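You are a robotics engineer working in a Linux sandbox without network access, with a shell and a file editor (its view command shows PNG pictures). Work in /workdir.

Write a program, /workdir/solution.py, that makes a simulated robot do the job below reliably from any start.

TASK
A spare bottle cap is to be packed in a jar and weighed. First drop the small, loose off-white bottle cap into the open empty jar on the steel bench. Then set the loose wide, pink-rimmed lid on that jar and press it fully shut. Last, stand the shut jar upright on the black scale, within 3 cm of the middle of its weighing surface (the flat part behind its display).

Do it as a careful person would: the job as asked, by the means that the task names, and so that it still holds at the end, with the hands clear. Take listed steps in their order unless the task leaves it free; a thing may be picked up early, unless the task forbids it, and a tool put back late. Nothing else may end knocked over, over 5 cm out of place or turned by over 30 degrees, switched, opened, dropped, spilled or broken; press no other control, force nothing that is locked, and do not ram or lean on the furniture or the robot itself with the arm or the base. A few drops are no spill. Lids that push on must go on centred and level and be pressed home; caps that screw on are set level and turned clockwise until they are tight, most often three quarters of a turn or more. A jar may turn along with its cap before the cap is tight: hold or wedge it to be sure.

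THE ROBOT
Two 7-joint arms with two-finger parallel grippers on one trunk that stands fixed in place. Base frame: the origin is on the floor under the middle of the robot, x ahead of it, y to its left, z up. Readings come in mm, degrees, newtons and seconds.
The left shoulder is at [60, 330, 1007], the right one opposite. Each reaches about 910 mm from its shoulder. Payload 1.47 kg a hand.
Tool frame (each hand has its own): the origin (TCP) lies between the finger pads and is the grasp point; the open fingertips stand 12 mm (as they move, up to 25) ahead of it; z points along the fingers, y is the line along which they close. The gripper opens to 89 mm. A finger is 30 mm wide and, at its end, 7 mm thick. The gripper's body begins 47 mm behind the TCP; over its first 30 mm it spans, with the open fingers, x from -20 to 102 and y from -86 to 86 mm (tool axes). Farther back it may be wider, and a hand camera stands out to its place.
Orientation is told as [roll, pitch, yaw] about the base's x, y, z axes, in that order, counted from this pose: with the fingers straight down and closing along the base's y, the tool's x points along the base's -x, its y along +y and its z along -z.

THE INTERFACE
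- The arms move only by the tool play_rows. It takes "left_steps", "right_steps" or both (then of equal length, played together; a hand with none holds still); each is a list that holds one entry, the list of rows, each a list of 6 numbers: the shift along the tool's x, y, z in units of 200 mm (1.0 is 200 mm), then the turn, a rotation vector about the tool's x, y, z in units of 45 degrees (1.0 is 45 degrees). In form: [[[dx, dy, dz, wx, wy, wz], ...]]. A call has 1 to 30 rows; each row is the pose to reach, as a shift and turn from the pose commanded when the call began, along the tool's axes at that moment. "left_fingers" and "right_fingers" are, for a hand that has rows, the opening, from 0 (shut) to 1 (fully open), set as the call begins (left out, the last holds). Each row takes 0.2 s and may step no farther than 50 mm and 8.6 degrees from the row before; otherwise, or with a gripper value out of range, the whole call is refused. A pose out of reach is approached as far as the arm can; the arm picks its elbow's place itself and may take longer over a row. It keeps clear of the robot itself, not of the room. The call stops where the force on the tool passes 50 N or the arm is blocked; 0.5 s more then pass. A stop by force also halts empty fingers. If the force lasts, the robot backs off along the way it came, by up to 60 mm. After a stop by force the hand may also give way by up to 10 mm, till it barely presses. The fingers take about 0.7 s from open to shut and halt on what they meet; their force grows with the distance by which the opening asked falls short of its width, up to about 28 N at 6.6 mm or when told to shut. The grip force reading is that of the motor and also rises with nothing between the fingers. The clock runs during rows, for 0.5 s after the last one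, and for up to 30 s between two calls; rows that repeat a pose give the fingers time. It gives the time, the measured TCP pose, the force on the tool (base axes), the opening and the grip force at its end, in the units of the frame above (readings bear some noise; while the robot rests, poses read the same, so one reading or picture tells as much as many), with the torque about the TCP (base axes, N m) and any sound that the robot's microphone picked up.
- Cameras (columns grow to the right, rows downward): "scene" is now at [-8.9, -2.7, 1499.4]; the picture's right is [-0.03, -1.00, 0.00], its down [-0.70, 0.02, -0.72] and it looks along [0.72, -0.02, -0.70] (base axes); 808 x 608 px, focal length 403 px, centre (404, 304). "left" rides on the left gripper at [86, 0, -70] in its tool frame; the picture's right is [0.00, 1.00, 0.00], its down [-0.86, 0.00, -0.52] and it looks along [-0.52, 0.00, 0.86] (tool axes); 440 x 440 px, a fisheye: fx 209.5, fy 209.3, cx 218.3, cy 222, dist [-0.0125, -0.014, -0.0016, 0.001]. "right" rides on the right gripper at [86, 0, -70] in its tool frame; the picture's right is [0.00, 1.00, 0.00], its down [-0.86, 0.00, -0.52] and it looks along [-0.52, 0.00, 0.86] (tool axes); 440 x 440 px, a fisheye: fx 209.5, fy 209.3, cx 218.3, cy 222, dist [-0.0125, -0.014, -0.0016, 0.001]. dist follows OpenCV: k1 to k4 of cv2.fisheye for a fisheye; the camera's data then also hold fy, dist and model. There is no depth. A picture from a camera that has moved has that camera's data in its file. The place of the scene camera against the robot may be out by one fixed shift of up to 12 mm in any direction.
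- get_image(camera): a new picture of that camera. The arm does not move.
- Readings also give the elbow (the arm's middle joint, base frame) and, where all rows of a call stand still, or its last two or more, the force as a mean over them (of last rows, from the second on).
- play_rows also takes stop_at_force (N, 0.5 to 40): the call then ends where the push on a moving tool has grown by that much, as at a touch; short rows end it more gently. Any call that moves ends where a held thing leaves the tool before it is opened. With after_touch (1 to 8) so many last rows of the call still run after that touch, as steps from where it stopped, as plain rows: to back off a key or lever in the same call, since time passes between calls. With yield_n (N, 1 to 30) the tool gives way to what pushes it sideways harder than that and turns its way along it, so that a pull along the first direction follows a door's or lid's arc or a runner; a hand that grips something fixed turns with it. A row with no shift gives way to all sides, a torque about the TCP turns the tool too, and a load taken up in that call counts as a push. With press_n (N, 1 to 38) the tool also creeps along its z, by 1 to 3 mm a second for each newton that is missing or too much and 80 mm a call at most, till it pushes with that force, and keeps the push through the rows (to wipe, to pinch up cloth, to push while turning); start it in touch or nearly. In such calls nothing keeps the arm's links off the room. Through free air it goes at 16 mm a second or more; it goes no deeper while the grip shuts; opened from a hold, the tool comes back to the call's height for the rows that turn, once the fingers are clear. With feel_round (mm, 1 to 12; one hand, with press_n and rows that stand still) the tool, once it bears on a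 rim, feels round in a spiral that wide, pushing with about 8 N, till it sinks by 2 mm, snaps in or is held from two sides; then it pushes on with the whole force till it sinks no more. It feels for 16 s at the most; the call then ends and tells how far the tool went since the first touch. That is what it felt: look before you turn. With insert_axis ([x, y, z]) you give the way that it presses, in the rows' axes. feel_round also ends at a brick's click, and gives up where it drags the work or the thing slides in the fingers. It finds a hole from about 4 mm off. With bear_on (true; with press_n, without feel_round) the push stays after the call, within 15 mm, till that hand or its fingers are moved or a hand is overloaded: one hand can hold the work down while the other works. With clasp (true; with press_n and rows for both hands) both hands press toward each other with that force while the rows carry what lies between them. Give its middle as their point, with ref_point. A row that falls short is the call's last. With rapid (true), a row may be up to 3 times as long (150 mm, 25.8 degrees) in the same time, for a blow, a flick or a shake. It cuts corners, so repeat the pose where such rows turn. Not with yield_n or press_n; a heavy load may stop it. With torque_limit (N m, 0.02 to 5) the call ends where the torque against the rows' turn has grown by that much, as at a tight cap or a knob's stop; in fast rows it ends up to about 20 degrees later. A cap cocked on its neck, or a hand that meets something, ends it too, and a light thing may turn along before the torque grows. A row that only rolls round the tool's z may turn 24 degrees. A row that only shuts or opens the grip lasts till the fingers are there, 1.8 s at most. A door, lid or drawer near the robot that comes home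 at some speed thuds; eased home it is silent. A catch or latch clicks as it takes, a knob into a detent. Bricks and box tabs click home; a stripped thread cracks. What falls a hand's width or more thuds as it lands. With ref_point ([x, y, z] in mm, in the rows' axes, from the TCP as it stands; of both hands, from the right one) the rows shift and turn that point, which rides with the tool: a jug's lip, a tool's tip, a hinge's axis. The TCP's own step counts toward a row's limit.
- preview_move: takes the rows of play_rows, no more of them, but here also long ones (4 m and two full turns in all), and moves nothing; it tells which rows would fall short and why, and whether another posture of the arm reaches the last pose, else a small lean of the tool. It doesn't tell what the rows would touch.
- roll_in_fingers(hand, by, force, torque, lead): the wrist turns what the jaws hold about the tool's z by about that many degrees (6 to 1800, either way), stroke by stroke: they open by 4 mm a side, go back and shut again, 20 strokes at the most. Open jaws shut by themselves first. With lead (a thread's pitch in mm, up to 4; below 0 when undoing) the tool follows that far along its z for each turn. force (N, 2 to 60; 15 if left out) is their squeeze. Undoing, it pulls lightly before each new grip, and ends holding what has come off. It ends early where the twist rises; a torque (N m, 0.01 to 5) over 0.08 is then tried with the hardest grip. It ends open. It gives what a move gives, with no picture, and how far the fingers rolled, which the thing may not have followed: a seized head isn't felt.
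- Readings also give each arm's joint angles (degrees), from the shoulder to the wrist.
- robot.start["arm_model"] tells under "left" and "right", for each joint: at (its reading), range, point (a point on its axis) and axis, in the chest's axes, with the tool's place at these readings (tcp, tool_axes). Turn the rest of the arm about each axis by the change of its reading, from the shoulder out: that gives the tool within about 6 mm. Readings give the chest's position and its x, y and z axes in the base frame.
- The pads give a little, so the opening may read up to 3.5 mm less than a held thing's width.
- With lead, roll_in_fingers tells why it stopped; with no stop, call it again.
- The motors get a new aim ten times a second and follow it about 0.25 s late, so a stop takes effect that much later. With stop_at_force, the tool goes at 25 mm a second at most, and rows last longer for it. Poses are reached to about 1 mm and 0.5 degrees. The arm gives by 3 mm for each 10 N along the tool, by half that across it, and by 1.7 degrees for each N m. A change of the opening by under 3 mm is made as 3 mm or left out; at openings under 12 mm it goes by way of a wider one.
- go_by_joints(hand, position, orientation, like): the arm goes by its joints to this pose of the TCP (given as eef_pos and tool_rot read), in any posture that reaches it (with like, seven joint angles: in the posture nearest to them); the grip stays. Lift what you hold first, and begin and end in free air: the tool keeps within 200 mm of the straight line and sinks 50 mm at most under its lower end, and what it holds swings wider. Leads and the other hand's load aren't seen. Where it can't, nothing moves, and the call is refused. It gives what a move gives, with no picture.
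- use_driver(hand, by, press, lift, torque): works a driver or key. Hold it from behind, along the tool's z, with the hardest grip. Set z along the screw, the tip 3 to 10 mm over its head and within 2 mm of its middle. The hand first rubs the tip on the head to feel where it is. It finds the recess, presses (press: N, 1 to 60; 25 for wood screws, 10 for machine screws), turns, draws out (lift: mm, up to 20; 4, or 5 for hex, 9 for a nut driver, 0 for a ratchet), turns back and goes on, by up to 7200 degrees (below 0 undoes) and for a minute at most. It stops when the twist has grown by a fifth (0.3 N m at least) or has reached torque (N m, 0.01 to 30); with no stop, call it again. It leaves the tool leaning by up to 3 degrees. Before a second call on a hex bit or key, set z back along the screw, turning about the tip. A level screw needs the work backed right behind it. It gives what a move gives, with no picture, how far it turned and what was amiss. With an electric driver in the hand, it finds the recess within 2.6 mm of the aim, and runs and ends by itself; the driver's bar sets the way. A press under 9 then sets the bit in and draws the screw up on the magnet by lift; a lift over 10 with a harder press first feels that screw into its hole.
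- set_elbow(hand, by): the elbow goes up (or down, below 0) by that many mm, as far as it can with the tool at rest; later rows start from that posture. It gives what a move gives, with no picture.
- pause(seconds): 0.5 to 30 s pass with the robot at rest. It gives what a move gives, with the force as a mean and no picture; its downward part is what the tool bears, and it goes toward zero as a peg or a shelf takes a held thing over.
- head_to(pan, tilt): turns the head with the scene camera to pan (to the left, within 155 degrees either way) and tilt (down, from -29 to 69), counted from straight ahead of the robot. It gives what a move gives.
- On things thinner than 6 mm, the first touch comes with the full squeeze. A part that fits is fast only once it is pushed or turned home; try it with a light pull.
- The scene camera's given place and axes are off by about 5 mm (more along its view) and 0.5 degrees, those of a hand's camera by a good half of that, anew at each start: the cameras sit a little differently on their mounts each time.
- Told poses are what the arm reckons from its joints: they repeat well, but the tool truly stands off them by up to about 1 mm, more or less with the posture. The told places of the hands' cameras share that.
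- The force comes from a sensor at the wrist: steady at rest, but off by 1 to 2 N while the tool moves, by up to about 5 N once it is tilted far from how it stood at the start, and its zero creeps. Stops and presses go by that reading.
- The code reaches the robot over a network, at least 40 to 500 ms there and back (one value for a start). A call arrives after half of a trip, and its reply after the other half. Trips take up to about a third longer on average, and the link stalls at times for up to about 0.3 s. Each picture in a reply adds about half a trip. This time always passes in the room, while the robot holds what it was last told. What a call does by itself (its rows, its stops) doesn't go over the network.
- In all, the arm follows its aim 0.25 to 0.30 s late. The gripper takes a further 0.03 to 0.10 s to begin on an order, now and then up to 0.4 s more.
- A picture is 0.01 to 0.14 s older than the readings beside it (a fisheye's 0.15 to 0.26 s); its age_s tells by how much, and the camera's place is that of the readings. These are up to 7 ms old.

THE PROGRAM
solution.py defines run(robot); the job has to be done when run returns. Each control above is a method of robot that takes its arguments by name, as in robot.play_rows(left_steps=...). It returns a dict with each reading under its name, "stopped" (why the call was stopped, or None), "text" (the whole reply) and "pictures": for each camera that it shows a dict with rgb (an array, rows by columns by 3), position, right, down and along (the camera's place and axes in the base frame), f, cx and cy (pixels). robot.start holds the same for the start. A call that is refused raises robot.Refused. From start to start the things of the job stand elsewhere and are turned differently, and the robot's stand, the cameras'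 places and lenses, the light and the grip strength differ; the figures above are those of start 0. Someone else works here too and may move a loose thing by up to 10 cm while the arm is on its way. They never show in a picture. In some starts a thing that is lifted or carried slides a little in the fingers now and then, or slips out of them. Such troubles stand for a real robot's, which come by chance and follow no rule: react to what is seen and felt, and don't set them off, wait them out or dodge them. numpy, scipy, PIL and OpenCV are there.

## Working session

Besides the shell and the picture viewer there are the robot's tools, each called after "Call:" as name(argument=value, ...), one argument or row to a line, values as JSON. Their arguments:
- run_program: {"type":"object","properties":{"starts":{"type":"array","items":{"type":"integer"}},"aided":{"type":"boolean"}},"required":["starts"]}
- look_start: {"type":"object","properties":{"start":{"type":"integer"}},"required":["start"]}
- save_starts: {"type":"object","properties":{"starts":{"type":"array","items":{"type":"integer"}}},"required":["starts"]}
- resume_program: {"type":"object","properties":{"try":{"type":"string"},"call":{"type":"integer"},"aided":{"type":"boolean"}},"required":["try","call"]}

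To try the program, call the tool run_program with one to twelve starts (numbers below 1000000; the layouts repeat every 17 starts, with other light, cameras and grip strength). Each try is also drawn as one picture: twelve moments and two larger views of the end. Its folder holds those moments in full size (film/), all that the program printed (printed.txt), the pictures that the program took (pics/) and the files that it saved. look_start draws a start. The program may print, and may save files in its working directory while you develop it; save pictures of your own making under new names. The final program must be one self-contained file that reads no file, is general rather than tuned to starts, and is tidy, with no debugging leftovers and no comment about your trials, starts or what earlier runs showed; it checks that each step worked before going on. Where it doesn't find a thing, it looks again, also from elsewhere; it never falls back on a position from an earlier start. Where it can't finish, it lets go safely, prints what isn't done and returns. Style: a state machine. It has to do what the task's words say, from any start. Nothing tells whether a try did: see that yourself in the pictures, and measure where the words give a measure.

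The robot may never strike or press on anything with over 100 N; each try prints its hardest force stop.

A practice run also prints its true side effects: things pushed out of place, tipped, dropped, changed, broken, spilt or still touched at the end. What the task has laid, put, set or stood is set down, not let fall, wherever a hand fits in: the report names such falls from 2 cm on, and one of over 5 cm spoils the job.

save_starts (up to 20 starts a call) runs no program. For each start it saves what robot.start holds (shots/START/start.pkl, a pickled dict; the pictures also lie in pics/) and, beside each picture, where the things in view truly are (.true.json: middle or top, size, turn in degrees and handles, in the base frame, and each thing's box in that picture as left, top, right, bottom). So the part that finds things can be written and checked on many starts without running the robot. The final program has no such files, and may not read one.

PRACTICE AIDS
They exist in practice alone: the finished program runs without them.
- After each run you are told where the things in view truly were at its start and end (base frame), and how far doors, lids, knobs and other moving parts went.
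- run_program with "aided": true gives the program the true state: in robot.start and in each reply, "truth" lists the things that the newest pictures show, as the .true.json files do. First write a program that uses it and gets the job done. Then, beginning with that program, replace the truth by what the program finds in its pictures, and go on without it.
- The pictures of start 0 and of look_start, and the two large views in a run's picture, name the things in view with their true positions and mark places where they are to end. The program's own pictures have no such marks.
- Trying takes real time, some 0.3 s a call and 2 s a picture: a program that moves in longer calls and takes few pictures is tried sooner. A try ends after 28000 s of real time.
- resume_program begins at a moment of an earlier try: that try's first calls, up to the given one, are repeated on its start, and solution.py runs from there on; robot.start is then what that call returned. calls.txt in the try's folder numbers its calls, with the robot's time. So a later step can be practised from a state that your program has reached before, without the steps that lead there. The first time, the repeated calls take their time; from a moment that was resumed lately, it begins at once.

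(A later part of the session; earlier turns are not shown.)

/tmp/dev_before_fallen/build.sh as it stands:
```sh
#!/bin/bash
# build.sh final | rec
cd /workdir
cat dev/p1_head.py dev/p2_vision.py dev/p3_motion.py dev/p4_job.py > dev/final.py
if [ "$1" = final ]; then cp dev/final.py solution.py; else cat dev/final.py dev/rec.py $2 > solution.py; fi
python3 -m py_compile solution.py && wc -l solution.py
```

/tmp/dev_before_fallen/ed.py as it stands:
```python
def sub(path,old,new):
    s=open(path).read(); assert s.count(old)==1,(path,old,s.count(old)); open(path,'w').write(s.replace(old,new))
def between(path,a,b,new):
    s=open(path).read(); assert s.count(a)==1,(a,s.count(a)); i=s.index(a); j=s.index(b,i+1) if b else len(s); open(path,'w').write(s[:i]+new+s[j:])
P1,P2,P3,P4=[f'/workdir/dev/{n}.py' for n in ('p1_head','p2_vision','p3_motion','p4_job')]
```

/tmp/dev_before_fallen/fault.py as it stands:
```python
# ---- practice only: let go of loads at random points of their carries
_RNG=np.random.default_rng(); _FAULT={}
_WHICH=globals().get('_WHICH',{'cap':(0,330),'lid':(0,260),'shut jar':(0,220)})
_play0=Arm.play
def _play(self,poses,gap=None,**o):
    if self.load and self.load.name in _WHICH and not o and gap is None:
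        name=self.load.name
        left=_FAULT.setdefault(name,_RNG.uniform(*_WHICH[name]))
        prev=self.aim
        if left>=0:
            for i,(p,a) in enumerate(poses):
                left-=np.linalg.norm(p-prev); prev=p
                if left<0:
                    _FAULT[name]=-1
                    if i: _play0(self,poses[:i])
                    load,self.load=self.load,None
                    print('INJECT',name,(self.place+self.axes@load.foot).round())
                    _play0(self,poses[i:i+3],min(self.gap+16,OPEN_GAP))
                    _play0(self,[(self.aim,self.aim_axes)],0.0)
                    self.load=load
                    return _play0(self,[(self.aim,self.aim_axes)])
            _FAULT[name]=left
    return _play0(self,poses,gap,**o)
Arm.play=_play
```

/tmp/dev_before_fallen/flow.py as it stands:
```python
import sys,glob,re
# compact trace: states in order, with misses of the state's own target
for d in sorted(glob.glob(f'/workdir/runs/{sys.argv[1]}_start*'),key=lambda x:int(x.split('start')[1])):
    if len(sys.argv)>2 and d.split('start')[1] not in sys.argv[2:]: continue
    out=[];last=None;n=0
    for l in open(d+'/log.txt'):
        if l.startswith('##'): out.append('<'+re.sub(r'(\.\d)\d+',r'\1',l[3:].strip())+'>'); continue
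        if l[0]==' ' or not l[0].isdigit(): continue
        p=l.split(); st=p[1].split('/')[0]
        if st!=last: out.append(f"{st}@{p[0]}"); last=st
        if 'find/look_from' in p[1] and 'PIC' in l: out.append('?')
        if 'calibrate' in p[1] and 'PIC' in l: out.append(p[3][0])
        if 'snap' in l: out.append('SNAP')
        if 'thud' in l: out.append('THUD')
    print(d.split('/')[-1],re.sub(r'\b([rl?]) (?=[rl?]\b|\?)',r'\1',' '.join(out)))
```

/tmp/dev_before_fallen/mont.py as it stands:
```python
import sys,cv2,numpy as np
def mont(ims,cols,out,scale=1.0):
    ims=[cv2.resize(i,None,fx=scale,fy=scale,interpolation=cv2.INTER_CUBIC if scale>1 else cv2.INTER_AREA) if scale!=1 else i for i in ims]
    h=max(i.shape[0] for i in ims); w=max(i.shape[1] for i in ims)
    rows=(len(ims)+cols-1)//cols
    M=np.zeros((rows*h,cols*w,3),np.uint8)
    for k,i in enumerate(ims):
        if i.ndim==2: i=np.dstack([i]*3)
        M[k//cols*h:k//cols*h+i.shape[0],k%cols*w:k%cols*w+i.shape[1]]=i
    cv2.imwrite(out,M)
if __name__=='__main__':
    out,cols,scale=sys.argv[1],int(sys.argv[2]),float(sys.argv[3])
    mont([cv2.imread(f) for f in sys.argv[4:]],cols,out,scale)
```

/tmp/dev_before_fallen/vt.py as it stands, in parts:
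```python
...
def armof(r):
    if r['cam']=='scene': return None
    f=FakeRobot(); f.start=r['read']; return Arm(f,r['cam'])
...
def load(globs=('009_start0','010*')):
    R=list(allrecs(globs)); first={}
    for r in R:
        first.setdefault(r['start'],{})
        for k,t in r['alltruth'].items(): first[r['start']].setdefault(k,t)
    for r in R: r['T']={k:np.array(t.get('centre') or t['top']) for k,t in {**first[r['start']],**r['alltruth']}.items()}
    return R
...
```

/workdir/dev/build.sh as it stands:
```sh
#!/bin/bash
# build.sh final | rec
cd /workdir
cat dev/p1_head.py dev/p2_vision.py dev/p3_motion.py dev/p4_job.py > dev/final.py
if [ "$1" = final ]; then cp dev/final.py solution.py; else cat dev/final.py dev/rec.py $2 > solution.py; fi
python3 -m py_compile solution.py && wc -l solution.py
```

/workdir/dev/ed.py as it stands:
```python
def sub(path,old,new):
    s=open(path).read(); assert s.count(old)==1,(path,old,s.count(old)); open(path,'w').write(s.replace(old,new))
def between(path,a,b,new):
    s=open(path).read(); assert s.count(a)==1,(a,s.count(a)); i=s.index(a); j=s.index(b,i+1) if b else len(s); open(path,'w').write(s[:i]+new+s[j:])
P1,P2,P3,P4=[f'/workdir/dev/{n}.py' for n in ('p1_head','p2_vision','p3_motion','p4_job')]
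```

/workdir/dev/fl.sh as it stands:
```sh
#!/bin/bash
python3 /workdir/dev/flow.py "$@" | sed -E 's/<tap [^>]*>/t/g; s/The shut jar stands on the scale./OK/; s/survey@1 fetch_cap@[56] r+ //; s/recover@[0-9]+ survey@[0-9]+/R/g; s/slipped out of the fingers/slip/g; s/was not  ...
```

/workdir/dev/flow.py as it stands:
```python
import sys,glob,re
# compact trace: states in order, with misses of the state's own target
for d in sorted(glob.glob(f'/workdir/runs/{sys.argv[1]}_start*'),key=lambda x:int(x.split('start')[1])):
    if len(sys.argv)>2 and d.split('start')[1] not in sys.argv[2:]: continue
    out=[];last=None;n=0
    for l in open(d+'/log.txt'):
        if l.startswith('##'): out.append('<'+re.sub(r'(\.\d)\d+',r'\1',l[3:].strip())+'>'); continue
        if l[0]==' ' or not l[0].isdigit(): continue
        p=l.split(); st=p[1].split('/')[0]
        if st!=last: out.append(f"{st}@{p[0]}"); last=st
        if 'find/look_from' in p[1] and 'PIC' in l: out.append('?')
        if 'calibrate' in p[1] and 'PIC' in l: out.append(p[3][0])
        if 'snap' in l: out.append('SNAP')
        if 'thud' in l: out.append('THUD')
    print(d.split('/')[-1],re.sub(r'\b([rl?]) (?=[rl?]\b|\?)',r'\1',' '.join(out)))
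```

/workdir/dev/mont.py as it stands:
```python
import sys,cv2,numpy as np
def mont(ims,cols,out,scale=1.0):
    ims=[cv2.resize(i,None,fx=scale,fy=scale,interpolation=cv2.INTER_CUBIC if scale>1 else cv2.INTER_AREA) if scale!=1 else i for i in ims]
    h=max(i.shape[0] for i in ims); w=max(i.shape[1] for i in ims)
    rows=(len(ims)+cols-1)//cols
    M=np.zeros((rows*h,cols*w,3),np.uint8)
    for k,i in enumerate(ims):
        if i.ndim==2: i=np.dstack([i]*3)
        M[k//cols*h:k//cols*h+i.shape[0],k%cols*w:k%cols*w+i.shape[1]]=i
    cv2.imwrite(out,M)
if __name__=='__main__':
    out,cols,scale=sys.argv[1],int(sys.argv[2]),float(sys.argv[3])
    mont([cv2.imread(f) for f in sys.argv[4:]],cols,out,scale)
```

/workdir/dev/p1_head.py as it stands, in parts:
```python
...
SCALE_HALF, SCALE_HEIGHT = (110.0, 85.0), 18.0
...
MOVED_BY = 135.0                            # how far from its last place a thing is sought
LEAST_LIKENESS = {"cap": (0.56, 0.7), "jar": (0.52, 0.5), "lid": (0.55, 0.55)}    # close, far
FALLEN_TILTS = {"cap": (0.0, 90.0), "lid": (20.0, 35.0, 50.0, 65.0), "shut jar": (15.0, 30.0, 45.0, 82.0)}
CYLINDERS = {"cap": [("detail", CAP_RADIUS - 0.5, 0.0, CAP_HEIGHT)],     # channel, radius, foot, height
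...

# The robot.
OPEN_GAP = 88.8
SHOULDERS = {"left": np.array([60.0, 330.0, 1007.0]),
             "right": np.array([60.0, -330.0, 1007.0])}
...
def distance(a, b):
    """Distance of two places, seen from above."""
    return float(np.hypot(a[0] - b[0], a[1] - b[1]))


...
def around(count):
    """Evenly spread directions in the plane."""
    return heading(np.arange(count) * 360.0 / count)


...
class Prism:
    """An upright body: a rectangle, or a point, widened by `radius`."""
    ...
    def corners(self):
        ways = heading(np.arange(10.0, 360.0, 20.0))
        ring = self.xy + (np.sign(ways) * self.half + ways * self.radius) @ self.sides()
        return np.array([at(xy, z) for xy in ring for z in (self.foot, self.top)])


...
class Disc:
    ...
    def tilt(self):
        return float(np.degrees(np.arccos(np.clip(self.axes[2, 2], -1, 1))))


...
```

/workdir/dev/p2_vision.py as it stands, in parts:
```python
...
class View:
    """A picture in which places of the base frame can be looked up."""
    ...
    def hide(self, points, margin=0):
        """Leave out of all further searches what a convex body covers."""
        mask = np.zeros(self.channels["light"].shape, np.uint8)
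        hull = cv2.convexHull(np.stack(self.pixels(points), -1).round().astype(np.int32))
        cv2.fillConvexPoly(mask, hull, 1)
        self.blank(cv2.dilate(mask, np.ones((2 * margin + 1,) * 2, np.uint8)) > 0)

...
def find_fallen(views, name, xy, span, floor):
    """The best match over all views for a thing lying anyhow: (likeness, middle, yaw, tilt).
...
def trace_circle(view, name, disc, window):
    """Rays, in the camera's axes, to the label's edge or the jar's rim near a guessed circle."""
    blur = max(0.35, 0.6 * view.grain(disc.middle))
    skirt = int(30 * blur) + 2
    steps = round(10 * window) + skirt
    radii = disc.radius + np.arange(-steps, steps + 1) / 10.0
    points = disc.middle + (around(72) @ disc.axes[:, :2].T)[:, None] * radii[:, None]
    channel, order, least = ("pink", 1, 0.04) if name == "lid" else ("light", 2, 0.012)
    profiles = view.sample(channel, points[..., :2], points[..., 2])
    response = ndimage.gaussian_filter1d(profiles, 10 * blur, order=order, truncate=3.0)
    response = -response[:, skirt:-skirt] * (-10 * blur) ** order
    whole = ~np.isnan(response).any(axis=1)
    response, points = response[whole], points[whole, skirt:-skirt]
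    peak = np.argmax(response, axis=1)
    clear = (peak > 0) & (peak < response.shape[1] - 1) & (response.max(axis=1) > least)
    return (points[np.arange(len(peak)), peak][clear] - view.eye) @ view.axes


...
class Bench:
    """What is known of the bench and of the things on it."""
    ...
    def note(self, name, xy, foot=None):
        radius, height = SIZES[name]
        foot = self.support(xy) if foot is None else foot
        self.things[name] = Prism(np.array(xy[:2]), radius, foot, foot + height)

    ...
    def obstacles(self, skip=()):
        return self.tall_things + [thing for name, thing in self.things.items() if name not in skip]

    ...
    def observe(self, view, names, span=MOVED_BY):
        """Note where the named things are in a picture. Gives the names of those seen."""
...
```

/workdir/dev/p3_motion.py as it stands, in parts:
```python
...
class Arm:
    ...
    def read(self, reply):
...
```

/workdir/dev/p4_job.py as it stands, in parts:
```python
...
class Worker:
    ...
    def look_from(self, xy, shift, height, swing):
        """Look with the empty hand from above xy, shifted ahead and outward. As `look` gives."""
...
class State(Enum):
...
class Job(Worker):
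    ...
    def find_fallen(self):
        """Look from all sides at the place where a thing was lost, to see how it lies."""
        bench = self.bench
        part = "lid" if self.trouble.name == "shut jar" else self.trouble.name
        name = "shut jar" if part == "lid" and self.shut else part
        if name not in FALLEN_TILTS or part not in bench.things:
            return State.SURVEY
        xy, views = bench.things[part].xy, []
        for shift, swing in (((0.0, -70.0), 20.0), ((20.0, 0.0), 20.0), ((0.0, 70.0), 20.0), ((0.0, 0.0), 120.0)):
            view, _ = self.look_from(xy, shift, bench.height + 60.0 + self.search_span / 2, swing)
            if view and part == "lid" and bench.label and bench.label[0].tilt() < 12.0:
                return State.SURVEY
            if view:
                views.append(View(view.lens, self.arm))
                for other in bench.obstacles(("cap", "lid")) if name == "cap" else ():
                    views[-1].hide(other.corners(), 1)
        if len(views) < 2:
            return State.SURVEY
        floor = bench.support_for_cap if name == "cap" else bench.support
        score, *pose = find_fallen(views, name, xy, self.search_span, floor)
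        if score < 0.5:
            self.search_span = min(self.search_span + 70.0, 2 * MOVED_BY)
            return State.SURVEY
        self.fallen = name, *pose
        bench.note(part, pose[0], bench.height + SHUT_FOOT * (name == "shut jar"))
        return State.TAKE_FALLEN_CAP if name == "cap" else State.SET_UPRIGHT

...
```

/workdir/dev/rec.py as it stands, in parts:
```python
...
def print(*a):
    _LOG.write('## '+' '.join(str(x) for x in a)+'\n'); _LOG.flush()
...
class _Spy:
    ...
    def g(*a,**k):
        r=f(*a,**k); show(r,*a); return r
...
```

Call:
run_program(
  starts=[132,133,134,135,137,138,130,131],
  aided=true,
)

```text
start 132: the program ran to its end; ended at 480 s after 313 calls; force stops 0; side effects: none; picture: runs/019_start132/film.png
truly, at the start (base frame, mm): aloe gel cap middle [571.0, -160.0, 889.0], turned 180.0 degrees; used cream jar middle [613.0, 69.0, 905.0], turned 69.0 degrees; kitchen scale pan top [667.0, 240.0, 898.0], turned -90.0 degrees; lid middle [639.0, -270.0, 1081.0], turned -85.0 degrees; aloe gel flip lid middle [571.0, -160.0, 902.0], turned to -0.0 degrees (shut 0.0, open 150.0); lid middle [581.0, -60.0, 885.0], turned 180.0 degrees; mouthwash bottle middle [639.0, -270.0, 986.0], turned -85.0 degrees; kitchen scale tare button middle [563.0, 185.0, 899.0], slid to -0.0 (shut 0.0, open 2.0); shampoo bottle flip lid middle [771.0, -180.0, 1080.0], turned to -0.0 degrees (shut 0.0, open 150.0); shampoo bottle middle [771.0, -180.0, 977.0], turned -180.0 degrees
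truly, at the end (base frame, mm): used cream jar middle [667.0, 241.0, 923.0], turned 78.0 degrees; kitchen scale pan top [667.0, 240.0, 898.0], turned -90.0 degrees; lid middle [639.0, -270.0, 1081.0], turned -85.0 degrees; mouthwash bottle middle [639.0, -270.0, 986.0], turned -85.0 degrees; kitchen scale tare button middle [563.0, 185.0, 899.0], slid to -0.0 (shut 0.0, open 2.0)
truly, parts that move: aloe gel flip lid turns from 0 (shut) to 150 (open) degrees: -0 at the start, -0 to -0 on the way, -0 at the end; kitchen scale tare button slides from 0 (shut) to 2 (open) mm: -0 at the start, -0 to -0 on the way, -0 at the end; shampoo bottle flip lid turns from 0 (shut) to 150 (open) degrees: -0 at the start, -0 to -0 on the way, -0 at the end; right bench drawer slides from 0 (shut) to 360 (open) mm: 0 at the start, 0 to 0 on the way, 0 at the end; middle bench drawer slides from 0 (shut) to 360 (open) mm: 0 at the start, 0 to 0 on the way, 0 at the end; left bench drawer slides from 0 (shut) to 360 (open) mm: 0 at the start, 0 to 0 on the way, 0 at the end

start 133: the program ran to its end; ended at 365 s after 232 calls; force stops 0; side effects: none; picture: runs/019_start133/film.png
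truly, at the start (base frame, mm): aloe gel cap middle [570.0, -238.0, 889.0], turned 180.0 degrees; used cream jar middle [628.0, -9.0, 905.0], turned -48.0 degrees; kitchen scale pan top [666.0, 162.0, 898.0], turned -90.0 degrees; kitchen scale tare button middle [562.0, 107.0, 899.0], slid to -0.0 (shut 0.0, open 2.0); lid middle [638.0, -348.0, 1081.0], turned -85.0 degrees; aloe gel flip lid middle [570.0, -238.0, 902.0], turned to -0.0 degrees (shut 0.0, open 150.0); kitchen scale middle [648.0, 162.0, 889.0], turned -90.0 degrees; lid middle [580.0, -138.0, 885.0], turned 180.0 degrees; mouthwash bottle middle [638.0, -348.0, 986.0], turned -85.0 degrees
truly, at the end (base frame, mm): used cream jar middle [666.0, 161.0, 923.0], turned -30.0 degrees; kitchen scale pan top [666.0, 162.0, 898.0], turned -90.0 degrees; lid middle [638.0, -348.0, 1081.0], turned -85.0 degrees; mouthwash bottle middle [638.0, -348.0, 986.0], turned -85.0 degrees; stacking box middle [678.0, 532.0, 970.0], turned -90.0 degrees
truly, parts that move: kitchen scale tare button slides from 0 (shut) to 2 (open) mm: -0 at the start, -0 to -0 on the way, -0 at the end; aloe gel flip lid turns from 0 (shut) to 150 (open) degrees: -0 at the start, -0 to -0 on the way, -0 at the end; shampoo bottle flip lid turns from 0 (shut) to 150 (open) degrees: -0 at the start, -0 to -0 on the way, -0 at the end; right bench drawer slides from 0 (shut) to 360 (open) mm: 0 at the start, 0 to 0 on the way, 0 at the end; middle bench drawer slides from 0 (shut) to 360 (open) mm: 0 at the start, 0 to 0 on the way, 0 at the end

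start 134: the program ran to its end; ended at 351 s after 197 calls; force stops 0; side effects: none; picture: runs/019_start134/film.png
truly, at the start (base frame, mm): aloe gel cap middle [570.0, -177.0, 889.0], turned 180.0 degrees; used cream jar middle [591.0, 64.0, 905.0], turned 82.0 degrees; kitchen scale pan top [666.0, 223.0, 898.0], turned -90.0 degrees; aloe gel flip lid middle [570.0, -177.0, 902.0], turned to -0.0 degrees (shut 0.0, open 150.0); lid middle [638.0, -287.0, 1081.0], turned -85.0 degrees; lid middle [580.0, -77.0, 885.0], turned 180.0 degrees; mouthwash bottle middle [638.0, -287.0, 986.0], turned -85.0 degrees; kitchen scale tare button middle [562.0, 168.0, 899.0], slid to -0.0 (shut 0.0, open 2.0); shampoo bottle middle [770.0, -197.0, 977.0], turned -180.0 degrees
truly, at the end (base frame, mm): used cream jar middle [667.0, 225.0, 923.0], turned 74.0 degrees; kitchen scale pan top [666.0, 223.0, 898.0], turned -90.0 degrees; lid middle [638.0, -287.0, 1081.0], turned -85.0 degrees; mouthwash bottle middle [638.0, -287.0, 986.0], turned -85.0 degrees; kitchen scale tare button middle [562.0, 168.0, 899.0], slid to -0.0 (shut 0.0, open 2.0)
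truly, parts that move: aloe gel flip lid turns from 0 (shut) to 150 (open) degrees: -0 at the start, -0 to -0 on the way, -0 at the end; kitchen scale tare button slides from 0 (shut) to 2 (open) mm: -0 at the start, -0 to -0 on the way, -0 at the end; shampoo bottle flip lid turns from 0 (shut) to 150 (open) degrees: -0 at the start, -0 to -0 on the way, -0 at the end; right bench drawer slides from 0 (shut) to 360 (open) mm: 0 at the start, 0 to 0 on the way, 0 at the end; middle bench drawer slides from 0 (shut) to 360 (open) mm: 0 at the start, 0 to 0 on the way, 0 at the end

start 135: the program ran to its end; ended at 308 s after 200 calls; force stops 0; side effects: none; picture: runs/019_start135/film.png
truly, at the start (base frame, mm): aloe gel cap middle [570.0, -300.0, 889.0], turned 180.0 degrees; used cream jar middle [633.0, -87.0, 905.0], turned 43.0 degrees; kitchen scale pan top [666.0, 100.0, 898.0], turned -90.0 degrees; kitchen scale tare button middle [562.0, 45.0, 899.0], slid to -0.0 (shut 0.0, open 2.0); kitchen scale middle [648.0, 100.0, 889.0], turned -90.0 degrees; lid middle [638.0, -410.0, 1081.0], turned -85.0 degrees; lid middle [580.0, -200.0, 885.0], turned 180.0 degrees; aloe gel flip lid middle [570.0, -300.0, 902.0], turned to -0.0 degrees (shut 0.0, open 150.0)
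truly, at the end (base frame, mm): used cream jar middle [664.0, 99.0, 923.0], turned 54.0 degrees; kitchen scale pan top [666.0, 100.0, 898.0], turned -90.0 degrees; lid middle [638.0, -410.0, 1081.0], turned -85.0 degrees; mouthwash bottle middle [638.0, -410.0, 986.0], turned -85.0 degrees; stacking box middle [678.0, 470.0, 970.0], turned -90.0 degrees
truly, parts that move: kitchen scale tare button slides from 0 (shut) to 2 (open) mm: -0 at the start, -0 to -0 on the way, -0 at the end; aloe gel flip lid turns from 0 (shut) to 150 (open) degrees: -0 at the start, -0 to -0 on the way, 0 at the end; shampoo bottle flip lid turns from 0 (shut) to 150 (open) degrees: -0 at the start, -0 to -0 on the way, -0 at the end; right bench drawer slides from 0 (shut) to 360 (open) mm: 0 at the start, 0 to 0 on the way, 0 at the end; middle bench drawer slides from 0 (shut) to 360 (open) mm: 0 at the start, 0 to 0 on the way, 0 at the end

start 137: the program ran to its end; ended at 334 s after 219 calls; force stops 0; side effects: none; picture: runs/019_start137/film.png
truly, at the start (base frame, mm): aloe gel cap middle [570.0, -260.0, 889.0], turned 180.0 degrees; used cream jar middle [585.0, -23.0, 905.0], turned -134.0 degrees; kitchen scale pan top [666.0, 140.0, 898.0], turned -90.0 degrees; kitchen scale tare button middle [562.0, 85.0, 899.0], slid to -0.0 (shut 0.0, open 2.0); lid middle [638.0, -370.0, 1081.0], turned -85.0 degrees; aloe gel flip lid middle [570.0, -260.0, 902.0], turned to -0.0 degrees (shut 0.0, open 150.0); kitchen scale middle [648.0, 140.0, 889.0], turned -90.0 degrees; lid middle [580.0, -160.0, 885.0], turned 180.0 degrees; mouthwash bottle middle [638.0, -370.0, 986.0], turned -85.0 degrees
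truly, at the end (base frame, mm): used cream jar middle [664.0, 142.0, 923.0], turned -116.0 degrees; kitchen scale pan top [666.0, 140.0, 898.0], turned -90.0 degrees; lid middle [638.0, -370.0, 1081.0], turned -85.0 degrees; mouthwash bottle middle [638.0, -370.0, 986.0], turned -85.0 degrees; stacking box middle [678.0, 510.0, 970.0], turned -90.0 degrees
truly, parts that move: kitchen scale tare button slides from 0 (shut) to 2 (open) mm: -0 at the start, -0 to -0 on the way, -0 at the end; aloe gel flip lid turns from 0 (shut) to 150 (open) degrees: -0 at the start, -0 to -0 on the way, 0 at the end; shampoo bottle flip lid turns from 0 (shut) to 150 (open) degrees: -0 at the start, -0 to -0 on the way, -0 at the end; right bench drawer slides from 0 (shut) to 360 (open) mm: 0 at the start, 0 to 0 on the way, 0 at the end; middle bench drawer slides from 0 (shut) to 360 (open) mm: 0 at the start, 0 to 0 on the way, 0 at the end

start 138: the program ran to its end; ended at 570 s after 349 calls; force stops 0; side effects: none; picture: runs/019_start138/film.png
truly, at the start (base frame, mm): aloe gel cap middle [570.0, -289.0, 889.0], turned 180.0 degrees; used cream jar middle [618.0, -31.0, 905.0], turned -109.0 degrees; kitchen scale pan top [666.0, 111.0, 898.0], turned -90.0 degrees; kitchen scale tare button middle [562.0, 56.0, 899.0], slid to -0.0 (shut 0.0, open 2.0); kitchen scale middle [648.0, 111.0, 889.0], turned -90.0 degrees; lid middle [638.0, -399.0, 1081.0], turned -85.0 degrees; lid middle [580.0, -189.0, 885.0], turned 180.0 degrees; mouthwash bottle middle [638.0, -399.0, 986.0], turned -85.0 degrees
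truly, at the end (base frame, mm): used cream jar middle [667.0, 111.0, 923.0], turned -117.0 degrees; kitchen scale pan top [666.0, 111.0, 898.0], turned -90.0 degrees; lid middle [638.0, -399.0, 1081.0], turned -85.0 degrees; mouthwash bottle middle [638.0, -399.0, 986.0], turned -85.0 degrees; stacking box middle [678.0, 481.0, 970.0], turned -90.0 degrees
truly, parts that move: kitchen scale tare button slides from 0 (shut) to 2 (open) mm: -0 at the start, -0 to -0 on the way, -0 at the end; aloe gel flip lid turns from 0 (shut) to 150 (open) degrees: -0 at the start, -0 to -0 on the way, -0 at the end; shampoo bottle flip lid turns from 0 (shut) to 150 (open) degrees: -0 at the start, -0 to -0 on the way, -0 at the end; right bench drawer slides from 0 (shut) to 360 (open) mm: 0 at the start, 0 to 0 on the way, 0 at the end; middle bench drawer slides from 0 (shut) to 360 (open) mm: 0 at the start, 0 to 0 on the way, 0 at the end

start 130: the program ran to its end; ended at 341 s after 202 calls; force stops 0; side effects: none; picture: runs/019_start130/film.png
truly, at the start (base frame, mm): aloe gel cap middle [570.0, -287.0, 889.0], turned 180.0 degrees; used cream jar middle [590.0, -94.0, 905.0], turned -97.0 degrees; kitchen scale pan top [666.0, 113.0, 898.0], turned -90.0 degrees; kitchen scale tare button middle [562.0, 58.0, 899.0], slid to -0.0 (shut 0.0, open 2.0); lid middle [638.0, -397.0, 1081.0], turned -85.0 degrees; aloe gel flip lid middle [570.0, -287.0, 902.0], turned to -0.0 degrees (shut 0.0, open 150.0); lid middle [580.0, -187.0, 885.0], turned 180.0 degrees; kitchen scale middle [648.0, 113.0, 889.0], turned -90.0 degrees; mouthwash bottle middle [638.0, -397.0, 986.0], turned -85.0 degrees
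truly, at the end (base frame, mm): used cream jar middle [666.0, 112.0, 923.0], turned -76.0 degrees; kitchen scale pan top [666.0, 113.0, 898.0], turned -90.0 degrees; lid middle [638.0, -397.0, 1081.0], turned -85.0 degrees; mouthwash bottle middle [638.0, -397.0, 986.0], turned -85.0 degrees; stacking box middle [678.0, 483.0, 970.0], turned -90.0 degrees
truly, parts that move: kitchen scale tare button slides from 0 (shut) to 2 (open) mm: -0 at the start, -0 to -0 on the way, -0 at the end; aloe gel flip lid turns from 0 (shut) to 150 (open) degrees: -0 at the start, -0 to -0 on the way, -0 at the end; shampoo bottle flip lid turns from 0 (shut) to 150 (open) degrees: -0 at the start, -0 to -0 on the way, -0 at the end; right bench drawer slides from 0 (shut) to 360 (open) mm: 0 at the start, 0 to 0 on the way, 0 at the end; middle bench drawer slides from 0 (shut) to 360 (open) mm: 0 at the start, 0 to 0 on the way, 0 at the end; left bench drawer slides from 0 (shut) to 360 (open) mm: 0 at the start, 0 to 0 on the way, 0 at the end

start 131: the program ran to its end; ended at 318 s after 239 calls; force stops 0; side effects: none; picture: runs/019_start131/film.png
truly, at the start (base frame, mm): aloe gel cap middle [520.0, -210.0, 889.0], turned 180.0 degrees; used cream jar middle [560.0, 12.0, 905.0], turned 157.0 degrees; kitchen scale pan top [616.0, 190.0, 898.0], turned -90.0 degrees; lid middle [588.0, -320.0, 1081.0], turned -85.0 degrees; kitchen scale tare button middle [512.0, 135.0, 899.0], slid to -0.0 (shut 0.0, open 2.0); aloe gel flip lid middle [520.0, -210.0, 902.0], turned to -0.0 degrees (shut 0.0, open 150.0); mouthwash bottle middle [588.0, -320.0, 986.0], turned -85.0 degrees; lid middle [530.0, -110.0, 885.0], turned 180.0 degrees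; kitchen scale middle [598.0, 190.0, 889.0], turned -90.0 degrees; shampoo bottle flip lid middle [720.0, -230.0, 1080.0], turned to -0.0 degrees (shut 0.0, open 150.0)
truly, at the end (base frame, mm): used cream jar middle [617.0, 192.0, 923.0], turned 175.0 degrees; kitchen scale pan top [616.0, 190.0, 898.0], turned -90.0 degrees; lid middle [588.0, -320.0, 1081.0], turned -85.0 degrees; mouthwash bottle middle [588.0, -320.0, 986.0], turned -85.0 degrees; stacking box middle [628.0, 560.0, 970.0], turned -90.0 degrees; lid middle [617.0, 192.0, 946.0], turned -49.0 degrees; kitchen scale tare button middle [512.0, 135.0, 899.0], slid to -0.0 (shut 0.0, open 2.0); shampoo bottle flip lid middle [720.0, -230.0, 1080.0], turned to -0.0 degrees (shut 0.0, open 150.0)
truly, parts that move: kitchen scale tare button slides from 0 (shut) to 2 (open) mm: -0 at the start, -0 to -0 on the way, -0 at the end; aloe gel flip lid turns from 0 (shut) to 150 (open) degrees: -0 at the start, -0 to -0 on the way, -0 at the end; shampoo bottle flip lid turns from 0 (shut) to 150 (open) degrees: -0 at the start, -0 to -0 on the way, -0 at the end; right bench drawer slides from 0 (shut) to 360 (open) mm: 0 at the start, 0 to 0 on the way, 0 at the end; middle bench drawer slides from 0 (shut) to 360 (open) mm: 0 at the start, 0 to 0 on the way, 0 at the end; left bench drawer slides from 0 (shut) to 360 (open) mm: 0 at the start, 0 to 0 on the way, 0 at the end
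```

```bash
cd /workdir; W=1300 dev/fl.sh 019; grep -h -A0 'INJECT' runs/019_*/log.txt | wc -l
```

```text
019_130 <INJECT cap [ 597 -151 944]> <cap slip> find_fallen@41 <fallen cap 4 0.6 [ 634.9 -165.4 896.1] 18 87.0> take_fallen_cap@49 fetch_lid@70 seat_lid@81 <INJECT lid [ 600 -160 945]> <lid slip> find_fallen@91 survey@93 fetch_lid@98 seat_lid@110 t SNAP fetch_jar@133 lllllll set_jar@161 <INJECT shut jar [607 -26 908]> <shut jar slip> find_fallen@169 survey@171 fetch_jar@176 set_jar@188 survey@198 <OK> <t 340.7 calls 202>
019_131 <INJECT cap [577 -44 944]> <cap slip> find_fallen@41 <fallen cap 4 0.5 [529 -97 902.9] 315 90.0> take_fallen_cap@49 <cap was not between the fingers> find_fallen@56 <fallen cap 4 0.6 [ 581.7 -123.9 896.7] 90 96.0> take_fallen_cap@64 fetch_lid@85 seat_lid@96 <INJECT lid [575 -41 945]> <lid slip> find_fallen@106 <fallen lid 4 0.7 [585.9 -15.8 914 ] 138 62.0> set_upright@114 survey@131 fetch_lid@136 lllllllll seat_lid@164 t SNAP fetch_jar@187 set_jar@198 <INJECT shut jar [566 48 894]> <shut jar slip> find_fallen@206 survey@208 fetch_jar@213 set_jar@225 survey@235 <OK> <t 318.1 calls 239>
019_132 <INJECT cap [631 17 944]> <cap slip> find_fallen@41 <fallen cap 3 0.6 [576.6 -43.2 904.1] 99 96.0> take_fallen_cap@47 <cap was not between the fingers> find_fallen@54 <fallen cap 4 0.5 [578.6 -56.2 900.7] 6 -3.0> survey@62 lllllll <cap was not felt in the jar> find_fallen@92 <fallen cap 4 0.5 [576.6 -53.5 900.7] -9 -3.0> take_fallen_cap@100 <cap was not between the fingers> find_fallen@107 <fallen cap 3 0.5 [571.2 -61.7 901.5] 6 6.0> take_fallen_cap@113 <cap was not between the fingers> find_fallen@120 <fallen cap 3 0.6 [709.1 -69.6 896.7] 168 96.0> take_fallen_cap@126 fetch_lid@151 seat_lid@162 <INJECT lid [629 20 946]> <lid slip> find_fallen@172 <fallen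 lid 3 0.8 [624.4 33.9 914.5] 102 62.0> set_upright@178 survey@195 fetch_lid@200 seat_lid@212 t t t t t t t SNAP fetch_jar@261 set_jar@272 <INJECT shut jar [622 111 912]> <shut jar slip> find_fallen@280 survey@282 fetch_jar@287 set_jar@299 survey@309 <OK> <t 479.4 calls 313>
019_133 <INJECT cap [643 -82 941]> <cap slip> find_fallen@40 <fallen cap 4 0.5 [ 578.1 -125.7 904.1] 117 96.0> take_fallen_cap@48 <cap was not between the fingers> find_fallen@55 <fallen cap 4 0.6 [ 672.1 -132.7 894.1] 3 -6.0> take_fallen_cap@63 fetch_lid@84 seat_lid@95 <INJECT lid [639 -61 945]> <lid slip> find_fallen@105 <fallen lid 4 0.7 [637 -46.2 913.1] 99 59.0> set_upright@113 survey@130 fetch_lid@135 lllllll seat_lid@160 t SNAP fetch_jar@180 set_jar@191 <INJECT shut jar [631 33 912]> <shut jar slip> find_fallen@199 survey@201 fetch_jar@206 set_jar@218 survey@228 <OK> <t 364.8 calls 232>
019_134 <INJECT cap [616 -7 941]> <cap slip> find_fallen@41 <fallen cap 4 0.7 [614.5 -6.7 892.5] -9 0.0> take_fallen_cap@49 fetch_lid@70 seat_lid@81 <INJECT lid [614 -4 945]> <lid slip> find_fallen@91 survey@93 fetch_lid@98 lllllll seat_lid@123 t SNAP fetch_jar@145 set_jar@156 <INJECT shut jar [600 93 904]> <shut jar slip> find_fallen@164 survey@166 fetch_jar@171 set_jar@183 survey@193 <OK> <t 349.9 calls 197>
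019_135 <INJECT cap [ 640 -162 941]> <cap slip> find_fallen@41 <fallen cap 4 0.7 [ 639 -146.3 896.7] 324 84.0> take_fallen_cap@49 fetch_lid@70 seat_lid@81 <INJECT lid [ 639 -157 946]> <lid slip> find_fallen@91 survey@93 fetch_lid@98 ? seat_lid@116 t SNAP fetch_jar@135 lllll set_jar@159 <INJECT shut jar [635 -19 916]> <shut jar slip> find_fallen@167 survey@169 fetch_jar@174 set_jar@186 survey@196 <OK> <t 307.6 calls 200>
019_137 <INJECT cap [601 -96 942]> <cap slip> find_fallen@40 <fallen cap 4 0.7 [653.5 -89.3 895.5] 309 90.0> take_fallen_cap@48 fetch_lid@69 seat_lid@80 <INJECT lid [598 -93 946]> <lid slip> find_fallen@90 survey@92 fetch_lid@97 lllllll <left hand has no room to work there> move_jar@114 survey@127 fetch_lid@132 seat_lid@144 t SNAP fetch_jar@167 set_jar@178 <INJECT shut jar [675 0 893]> <shut jar slip> find_fallen@186 survey@188 fetch_jar@193 set_jar@205 survey@215 <OK> <t 333.9 calls 219>
019_138 <cap slip> find_fallen@36 <fallen cap 4 0.7 [ 688.1 -167.2 893.3] 9 -3.0> take_fallen_cap@44 <INJECT cap [ 632 -106 941]> <cap slip> find_fallen@59 <fallen cap 4 0.5 [ 579.8 -173 902.9] 318 90.0> take_fallen_cap@67 <cap was not between the fingers> find_fallen@74 <fallen cap 4 0.7 [ 658.5 -170 894.1] 9 -6.0> take_fallen_cap@82 fetch_lid@103 seat_lid@114 <INJECT lid [629 -84 947]> <lid slip> find_fallen@124 <fallen lid 4 0.7 [622 -66.7 915.2] 102 65.0> set_upright@132 survey@149 fetch_lid@154 lllll seat_lid@175 t SNAP fetch_jar@198 set_jar@209 <INJECT shut jar [616 -16 913]> <shut jar slip> find_fallen@217 <fallen shut jar 4 0.4 [620.8 -23.6 918.4] 60 85.0> survey@225 fetch_jar@243 ? ? ? <lid nf> find_fallen@256 <fallen shut jar 4 0.4 [618.9 -23.8 919.5] 57 82.0> survey@264 fetch_jar@282 ? ? ? <lid nf> find_fallen@295 <fallen shut jar 3 0.6 [618.8 -25.5 918.4] 57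 85.0> set_upright@301 survey@318 fetch_jar@323 set_jar@335 survey@345 <OK> <t 569.9 calls 349>
47
```

```bash
cd /workdir; cat dev/pick.py; cat dev/vt.py; python3 dev/pick.py 4 0.75 019_133:41,43,45,47 019_138:218,220,222,224
```

```text
import sys,cv2,numpy as np
sys.path.insert(0,'/workdir/dev')
from summ import recs
from mont import mont
# pick.py cols scale run:tag[:index,...] ...
ims=[]
for spec in sys.argv[3:]:
    p=spec.split(':'); R=recs('/workdir/runs/'+p[0].replace('_','_start'))
    if p[1][0].isdigit(): R=[r for r in R if str(r['n']) in p[1].split(',')]
    else:
        R=[r for r in R if p[1] in r['tag'].split('/')]
        if len(p)>2: R=[R[int(i)] for i in p[2].split(',') if int(i)<len(R)]
    for r in R:
        im=cv2.cvtColor(r['pic']['rgb'],cv2.COLOR_RGB2BGR).copy()
        if r['cam']=='scene':
            im=cv2.resize(im[150:370,330:550],(440,440),interpolation=cv2.INTER_CUBIC)
        cv2.putText(im,f"{p[0]} {r['n']}",(4,430),0,0.7,(0,255,255),2); ims.append(im)
mont(ims,int(sys.argv[1]),'/workdir/pics/show.png',float(sys.argv[2]))
import sys,glob,pickle,time
sys.path.insert(0,'/workdir/dev')
from summ import recs
from mont import mont
exec(open('/workdir/dev/p1_head.py').read()); exec(open('/workdir/dev/p2_vision.py').read()); exec(open('/workdir/dev/p3_motion.py').read())
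class FakeRobot: pass
def armof(r):
    if r['cam']=='scene': return None
    f=FakeRobot(); f.start=r['read']; return Arm(f,r['cam'])
def tagof(r):
    t=r['tag'].split('/'); return t[-2] if len(t)>1 else t[0]
def allrecs(globs=('009_start0','010*')):
    for d in sorted(sum([glob.glob('/workdir/runs/'+g) for g in globs],[])):
        for r in recs(d):
            r['start']=d.split('/')[-1]; r['t']=tagof(r); yield r
def view(r,bench=880.): return View(r['pic'],armof(r))
def rect(v,xy,h,half,step,ch=None):
    t=np.arange(-half,half+step/2,step); g=np.stack(np.meshgrid(t,t,indexing='ij'),-1)[::-1,::-1]+xy[:2]
    if ch: return v.sample(ch,g,880+h)
    c,r=v.pixels(np.concatenate([g,np.full(g.shape[:2]+(1,),880+h)],-1))
    return cv2.remap(cv2.cvtColor(v.lens['rgb'],cv2.COLOR_RGB2BGR),c.astype('f4'),r.astype('f4'),cv2.INTER_CUBIC)
def norm(im):
    im=im.astype('f4'); return np.clip(im*230/np.percentile(im,99.5),0,255).astype('u1')

def load(globs=('009_start0','010*')):
    R=list(allrecs(globs)); first={}
    for r in R:
        first.setdefault(r['start'],{})
        for k,t in r['alltruth'].items(): first[r['start']].setdefault(k,t)
    for r in R: r['T']={k:np.array(t.get('centre') or t['top']) for k,t in {**first[r['start']],**r['alltruth']}.items()}
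    return R
np.set_printoptions(suppress=True,precision=1,linewidth=200)
```

View /workdir/pics/show.png

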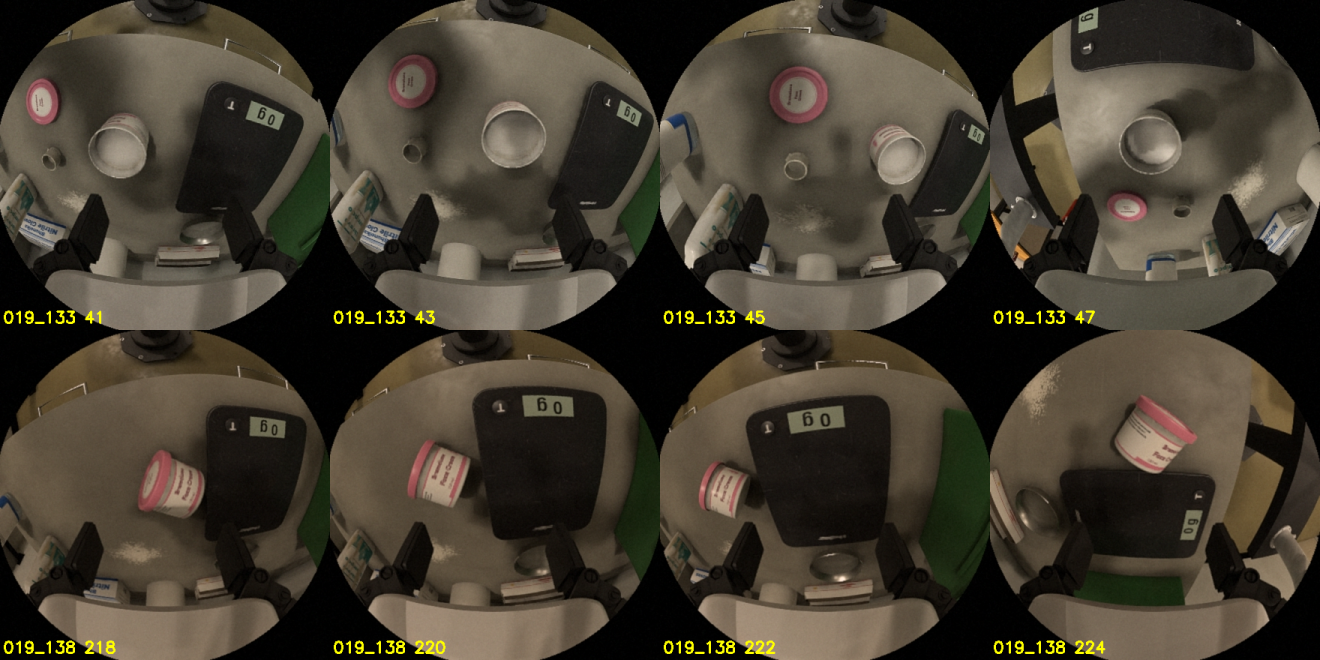

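```bash
cd /workdir; cat > dev/fallentest.py <<'E'
exec(open('/workdir/dev/vt.py').read())
from multiprocessing import Pool
R=load(('018*','019*'))
groups=[]
for r in R:
    if r['tag'].startswith('find_fallen'):
        if groups and groups[-1][-1]['start']==r['start'] and r['n']-groups[-1][-1]['n']<=3: groups[-1].append(r)
        else: groups.append([r])
def job(g):
    T=g[-1]['T']; cap=T['aloe gel cap']; lid=T['lid']; jar=T['used cream jar']
    if len(g)<3 or distance(cap,jar)<25 or lid[2]>890: return
    b=Bench(); b.note('lid',lid); b.note('jar',jar); b.things['scale']=Prism(T['kitchen scale'][:2],0.,880.,900.,SCALE_HALF,0.) if 'kitchen scale' in T else Prism(np.array([0,0.]),0,880,900)
    b.tall_things=[Prism(T['mouthwash bottle'][:2],42,880,1088)]
    out=[]; counts=[]
    for skip in (('cap',),('cap','lid')):
        V=[]
        for r in g:
            a=armof(r); a.mount=r['mount']; v=View(r['pic'],a)
            if len(skip)==1:
                b.observe(View(r['pic'],a),{'lid'}); counts.append(b.label and len(b.label[1]))
            for o in b.obstacles(skip): v.hide(o.corners(),1)
            V.append(v)
        t=time.time()
        s,m,y,tl=find_fallen(V,'cap',cap[:2] if len(skip)==1 else lid[:2],135. if len(skip)==1 else 36.,b.support_for_cap)
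        out.append(f"{s:.2f} d{distance(m,cap):.0f} t{tl}")
    return f"{g[0]['start']} {g[0]['n']} n{len(g)} onlid{distance(cap,lid):.0f} {out} {counts}"
with Pool(8) as p:
    for x in p.map(job,groups):
        if x: print(x)
E
python3 dev/fallentest.py
```

```text
018_start133 42 n4 onlid88 ['0.62 d0 t-6.0', '0.52 d90 t84.0'] [72, 72, 72, None]
018_start134 42 n4 onlid84 ['0.74 d1 t3.0', '0.49 d81 t90.0'] [72, 72, 72, 72]
018_start135 45 n4 onlid29 ['0.38 d118 t93.0', '0.63 d0 t6.0'] [46, 51, 54, 48]
018_start135 70 n4 onlid29 ['0.34 d117 t90.0', '0.48 d20 t93.0'] [None, 51, 55, None]
018_start137 41 n4 onlid74 ['0.72 d1 t3.0', '0.55 d67 t0.0'] [72, 72, 72, 72]
018_start138 37 n4 onlid98 ['0.75 d1 t3.0', '0.52 d88 t87.0'] [72, 72, 72, 69]
018_start138 61 n4 onlid115 ['0.77 d1 t0.0', '0.58 d106 t90.0'] [72, 72, 72, None]
019_start130 42 n4 onlid56 ['0.63 d3 t90.0', '0.47 d59 t0.0'] [72, 72, 72, 72]
019_start131 42 n4 onlid55 ['0.72 d5 t84.0', '0.52 d62 t90.0'] [72, 72, 72, None]
019_start131 57 n4 onlid55 ['0.66 d2 t84.0', '0.43 d61 t-6.0'] [72, 72, 72, 33]
019_start132 42 n3 onlid130 ['0.58 d2 t96.0', '0.58 d135 t93.0'] [50, 72, 72]
019_start132 55 n4 onlid130 ['0.54 d3 t-3.0', '0.50 d137 t-6.0'] [72, 72, 72, 72]
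019_start132 93 n4 onlid130 ['0.64 d4 t-6.0', '0.53 d138 t-6.0'] [72, 72, 72, 72]
019_start132 108 n3 onlid130 ['0.54 d1 t84.0', '0.59 d133 t-6.0'] [72, 72, 72]
019_start132 121 n3 onlid130 ['0.66 d2 t96.0', '0.61 d137 t0.0'] [72, 72, 72]
019_start133 41 n4 onlid91 ['0.53 d2 t96.0', '0.48 d96 t96.0'] [72, 72, 72, None]
019_start133 56 n4 onlid91 ['0.66 d2 t-6.0', '0.50 d97 t0.0'] [72, 72, 72, 72]
019_start134 42 n4 onlid78 ['0.76 d0 t0.0', '0.48 d76 t93.0'] [72, 72, 72, 72]
019_start135 42 n4 onlid82 ['0.68 d4 t84.0', '0.49 d80 t-3.0'] [72, 72, 72, 72]
019_start137 41 n4 onlid103 ['0.76 d2 t90.0', '0.55 d94 t96.0'] [None, 72, 72, None]
019_start138 37 n4 onlid110 ['0.75 d1 t3.0', '0.52 d100 t96.0'] [72, 48, 72, 61]
019_start138 60 n4 onlid80 ['0.59 d2 t6.0', '0.56 d76 t96.0'] [None, 72, 72, None]
019_start138 75 n4 onlid80 ['0.71 d3 t-6.0', '0.54 d86 t6.0'] [72, 72, 72, 72]
```

```bash
cd /workdir/dev; cat > /tmp/e2.py <<'E'
exec(open('/workdir/dev/ed.py').read())
sub(P1,'''FALLEN_TILTS = {''','''FALLEN_LIKENESS = {"cap": 0.48, "lid": 0.5, "shut jar": 0.33}
FALLEN_TILTS = {''')
sub(P1,'''
# The robot.
''','''RAYS = 72                                   # how many points of a circle are measured

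# The robot.
''')
sub(P2,'''(around(72) @''','''(around(RAYS) @''')
between(P4,'''        xy, views = bench.things[part].xy, []''','''        self.fallen = name, *pose''','''        xy, views, whole_labels = bench.things[part].xy, [], 0
        for shift, swing in (((0.0, -70.0), 20.0), ((20.0, 0.0), 20.0), ((0.0, 70.0), 20.0), ((0.0, 0.0), 120.0)):
            view, _ = self.look_from(xy, shift, bench.height + 60.0 + self.search_span / 2, swing)
            if view:
                views.append(View(view.lens, self.arm))
            if view and bench.label:
                if part == "lid" and bench.label[0].tilt() < 12.0:
                    return State.SURVEY
                whole_labels += len(bench.label[1]) == RAYS
        if len(views) < 2:
            return State.SURVEY
        floor = bench.support
        if name == "cap":
            # Where its label does not show whole, the cap may be lying on the lid.
            floor, skip = bench.support_for_cap, ("cap",) if whole_labels >= 2 else ("cap", "lid")
            for view, other in product(views, bench.obstacles(skip)):
                view.hide(other.corners(), 1)
        score, *pose = find_fallen(views, name, xy, self.search_span, floor)
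        if score < FALLEN_LIKENESS[name]:
            self.search_span = min(self.search_span + 70.0, 2 * MOVED_BY)
            return State.SURVEY
''')
E
python3 /tmp/e2.py && ./build.sh rec dev/fault.py; awk 'length>110{print FILENAME": "FNR": "length}' p[1-4]*.py
```

```text
1668 solution.py
p1_head.py: 37: 111
p4_job.py: 626: 114
p4_job.py: 663: 111
p4_job.py: 669: 114
p4_job.py: 678: 121
```

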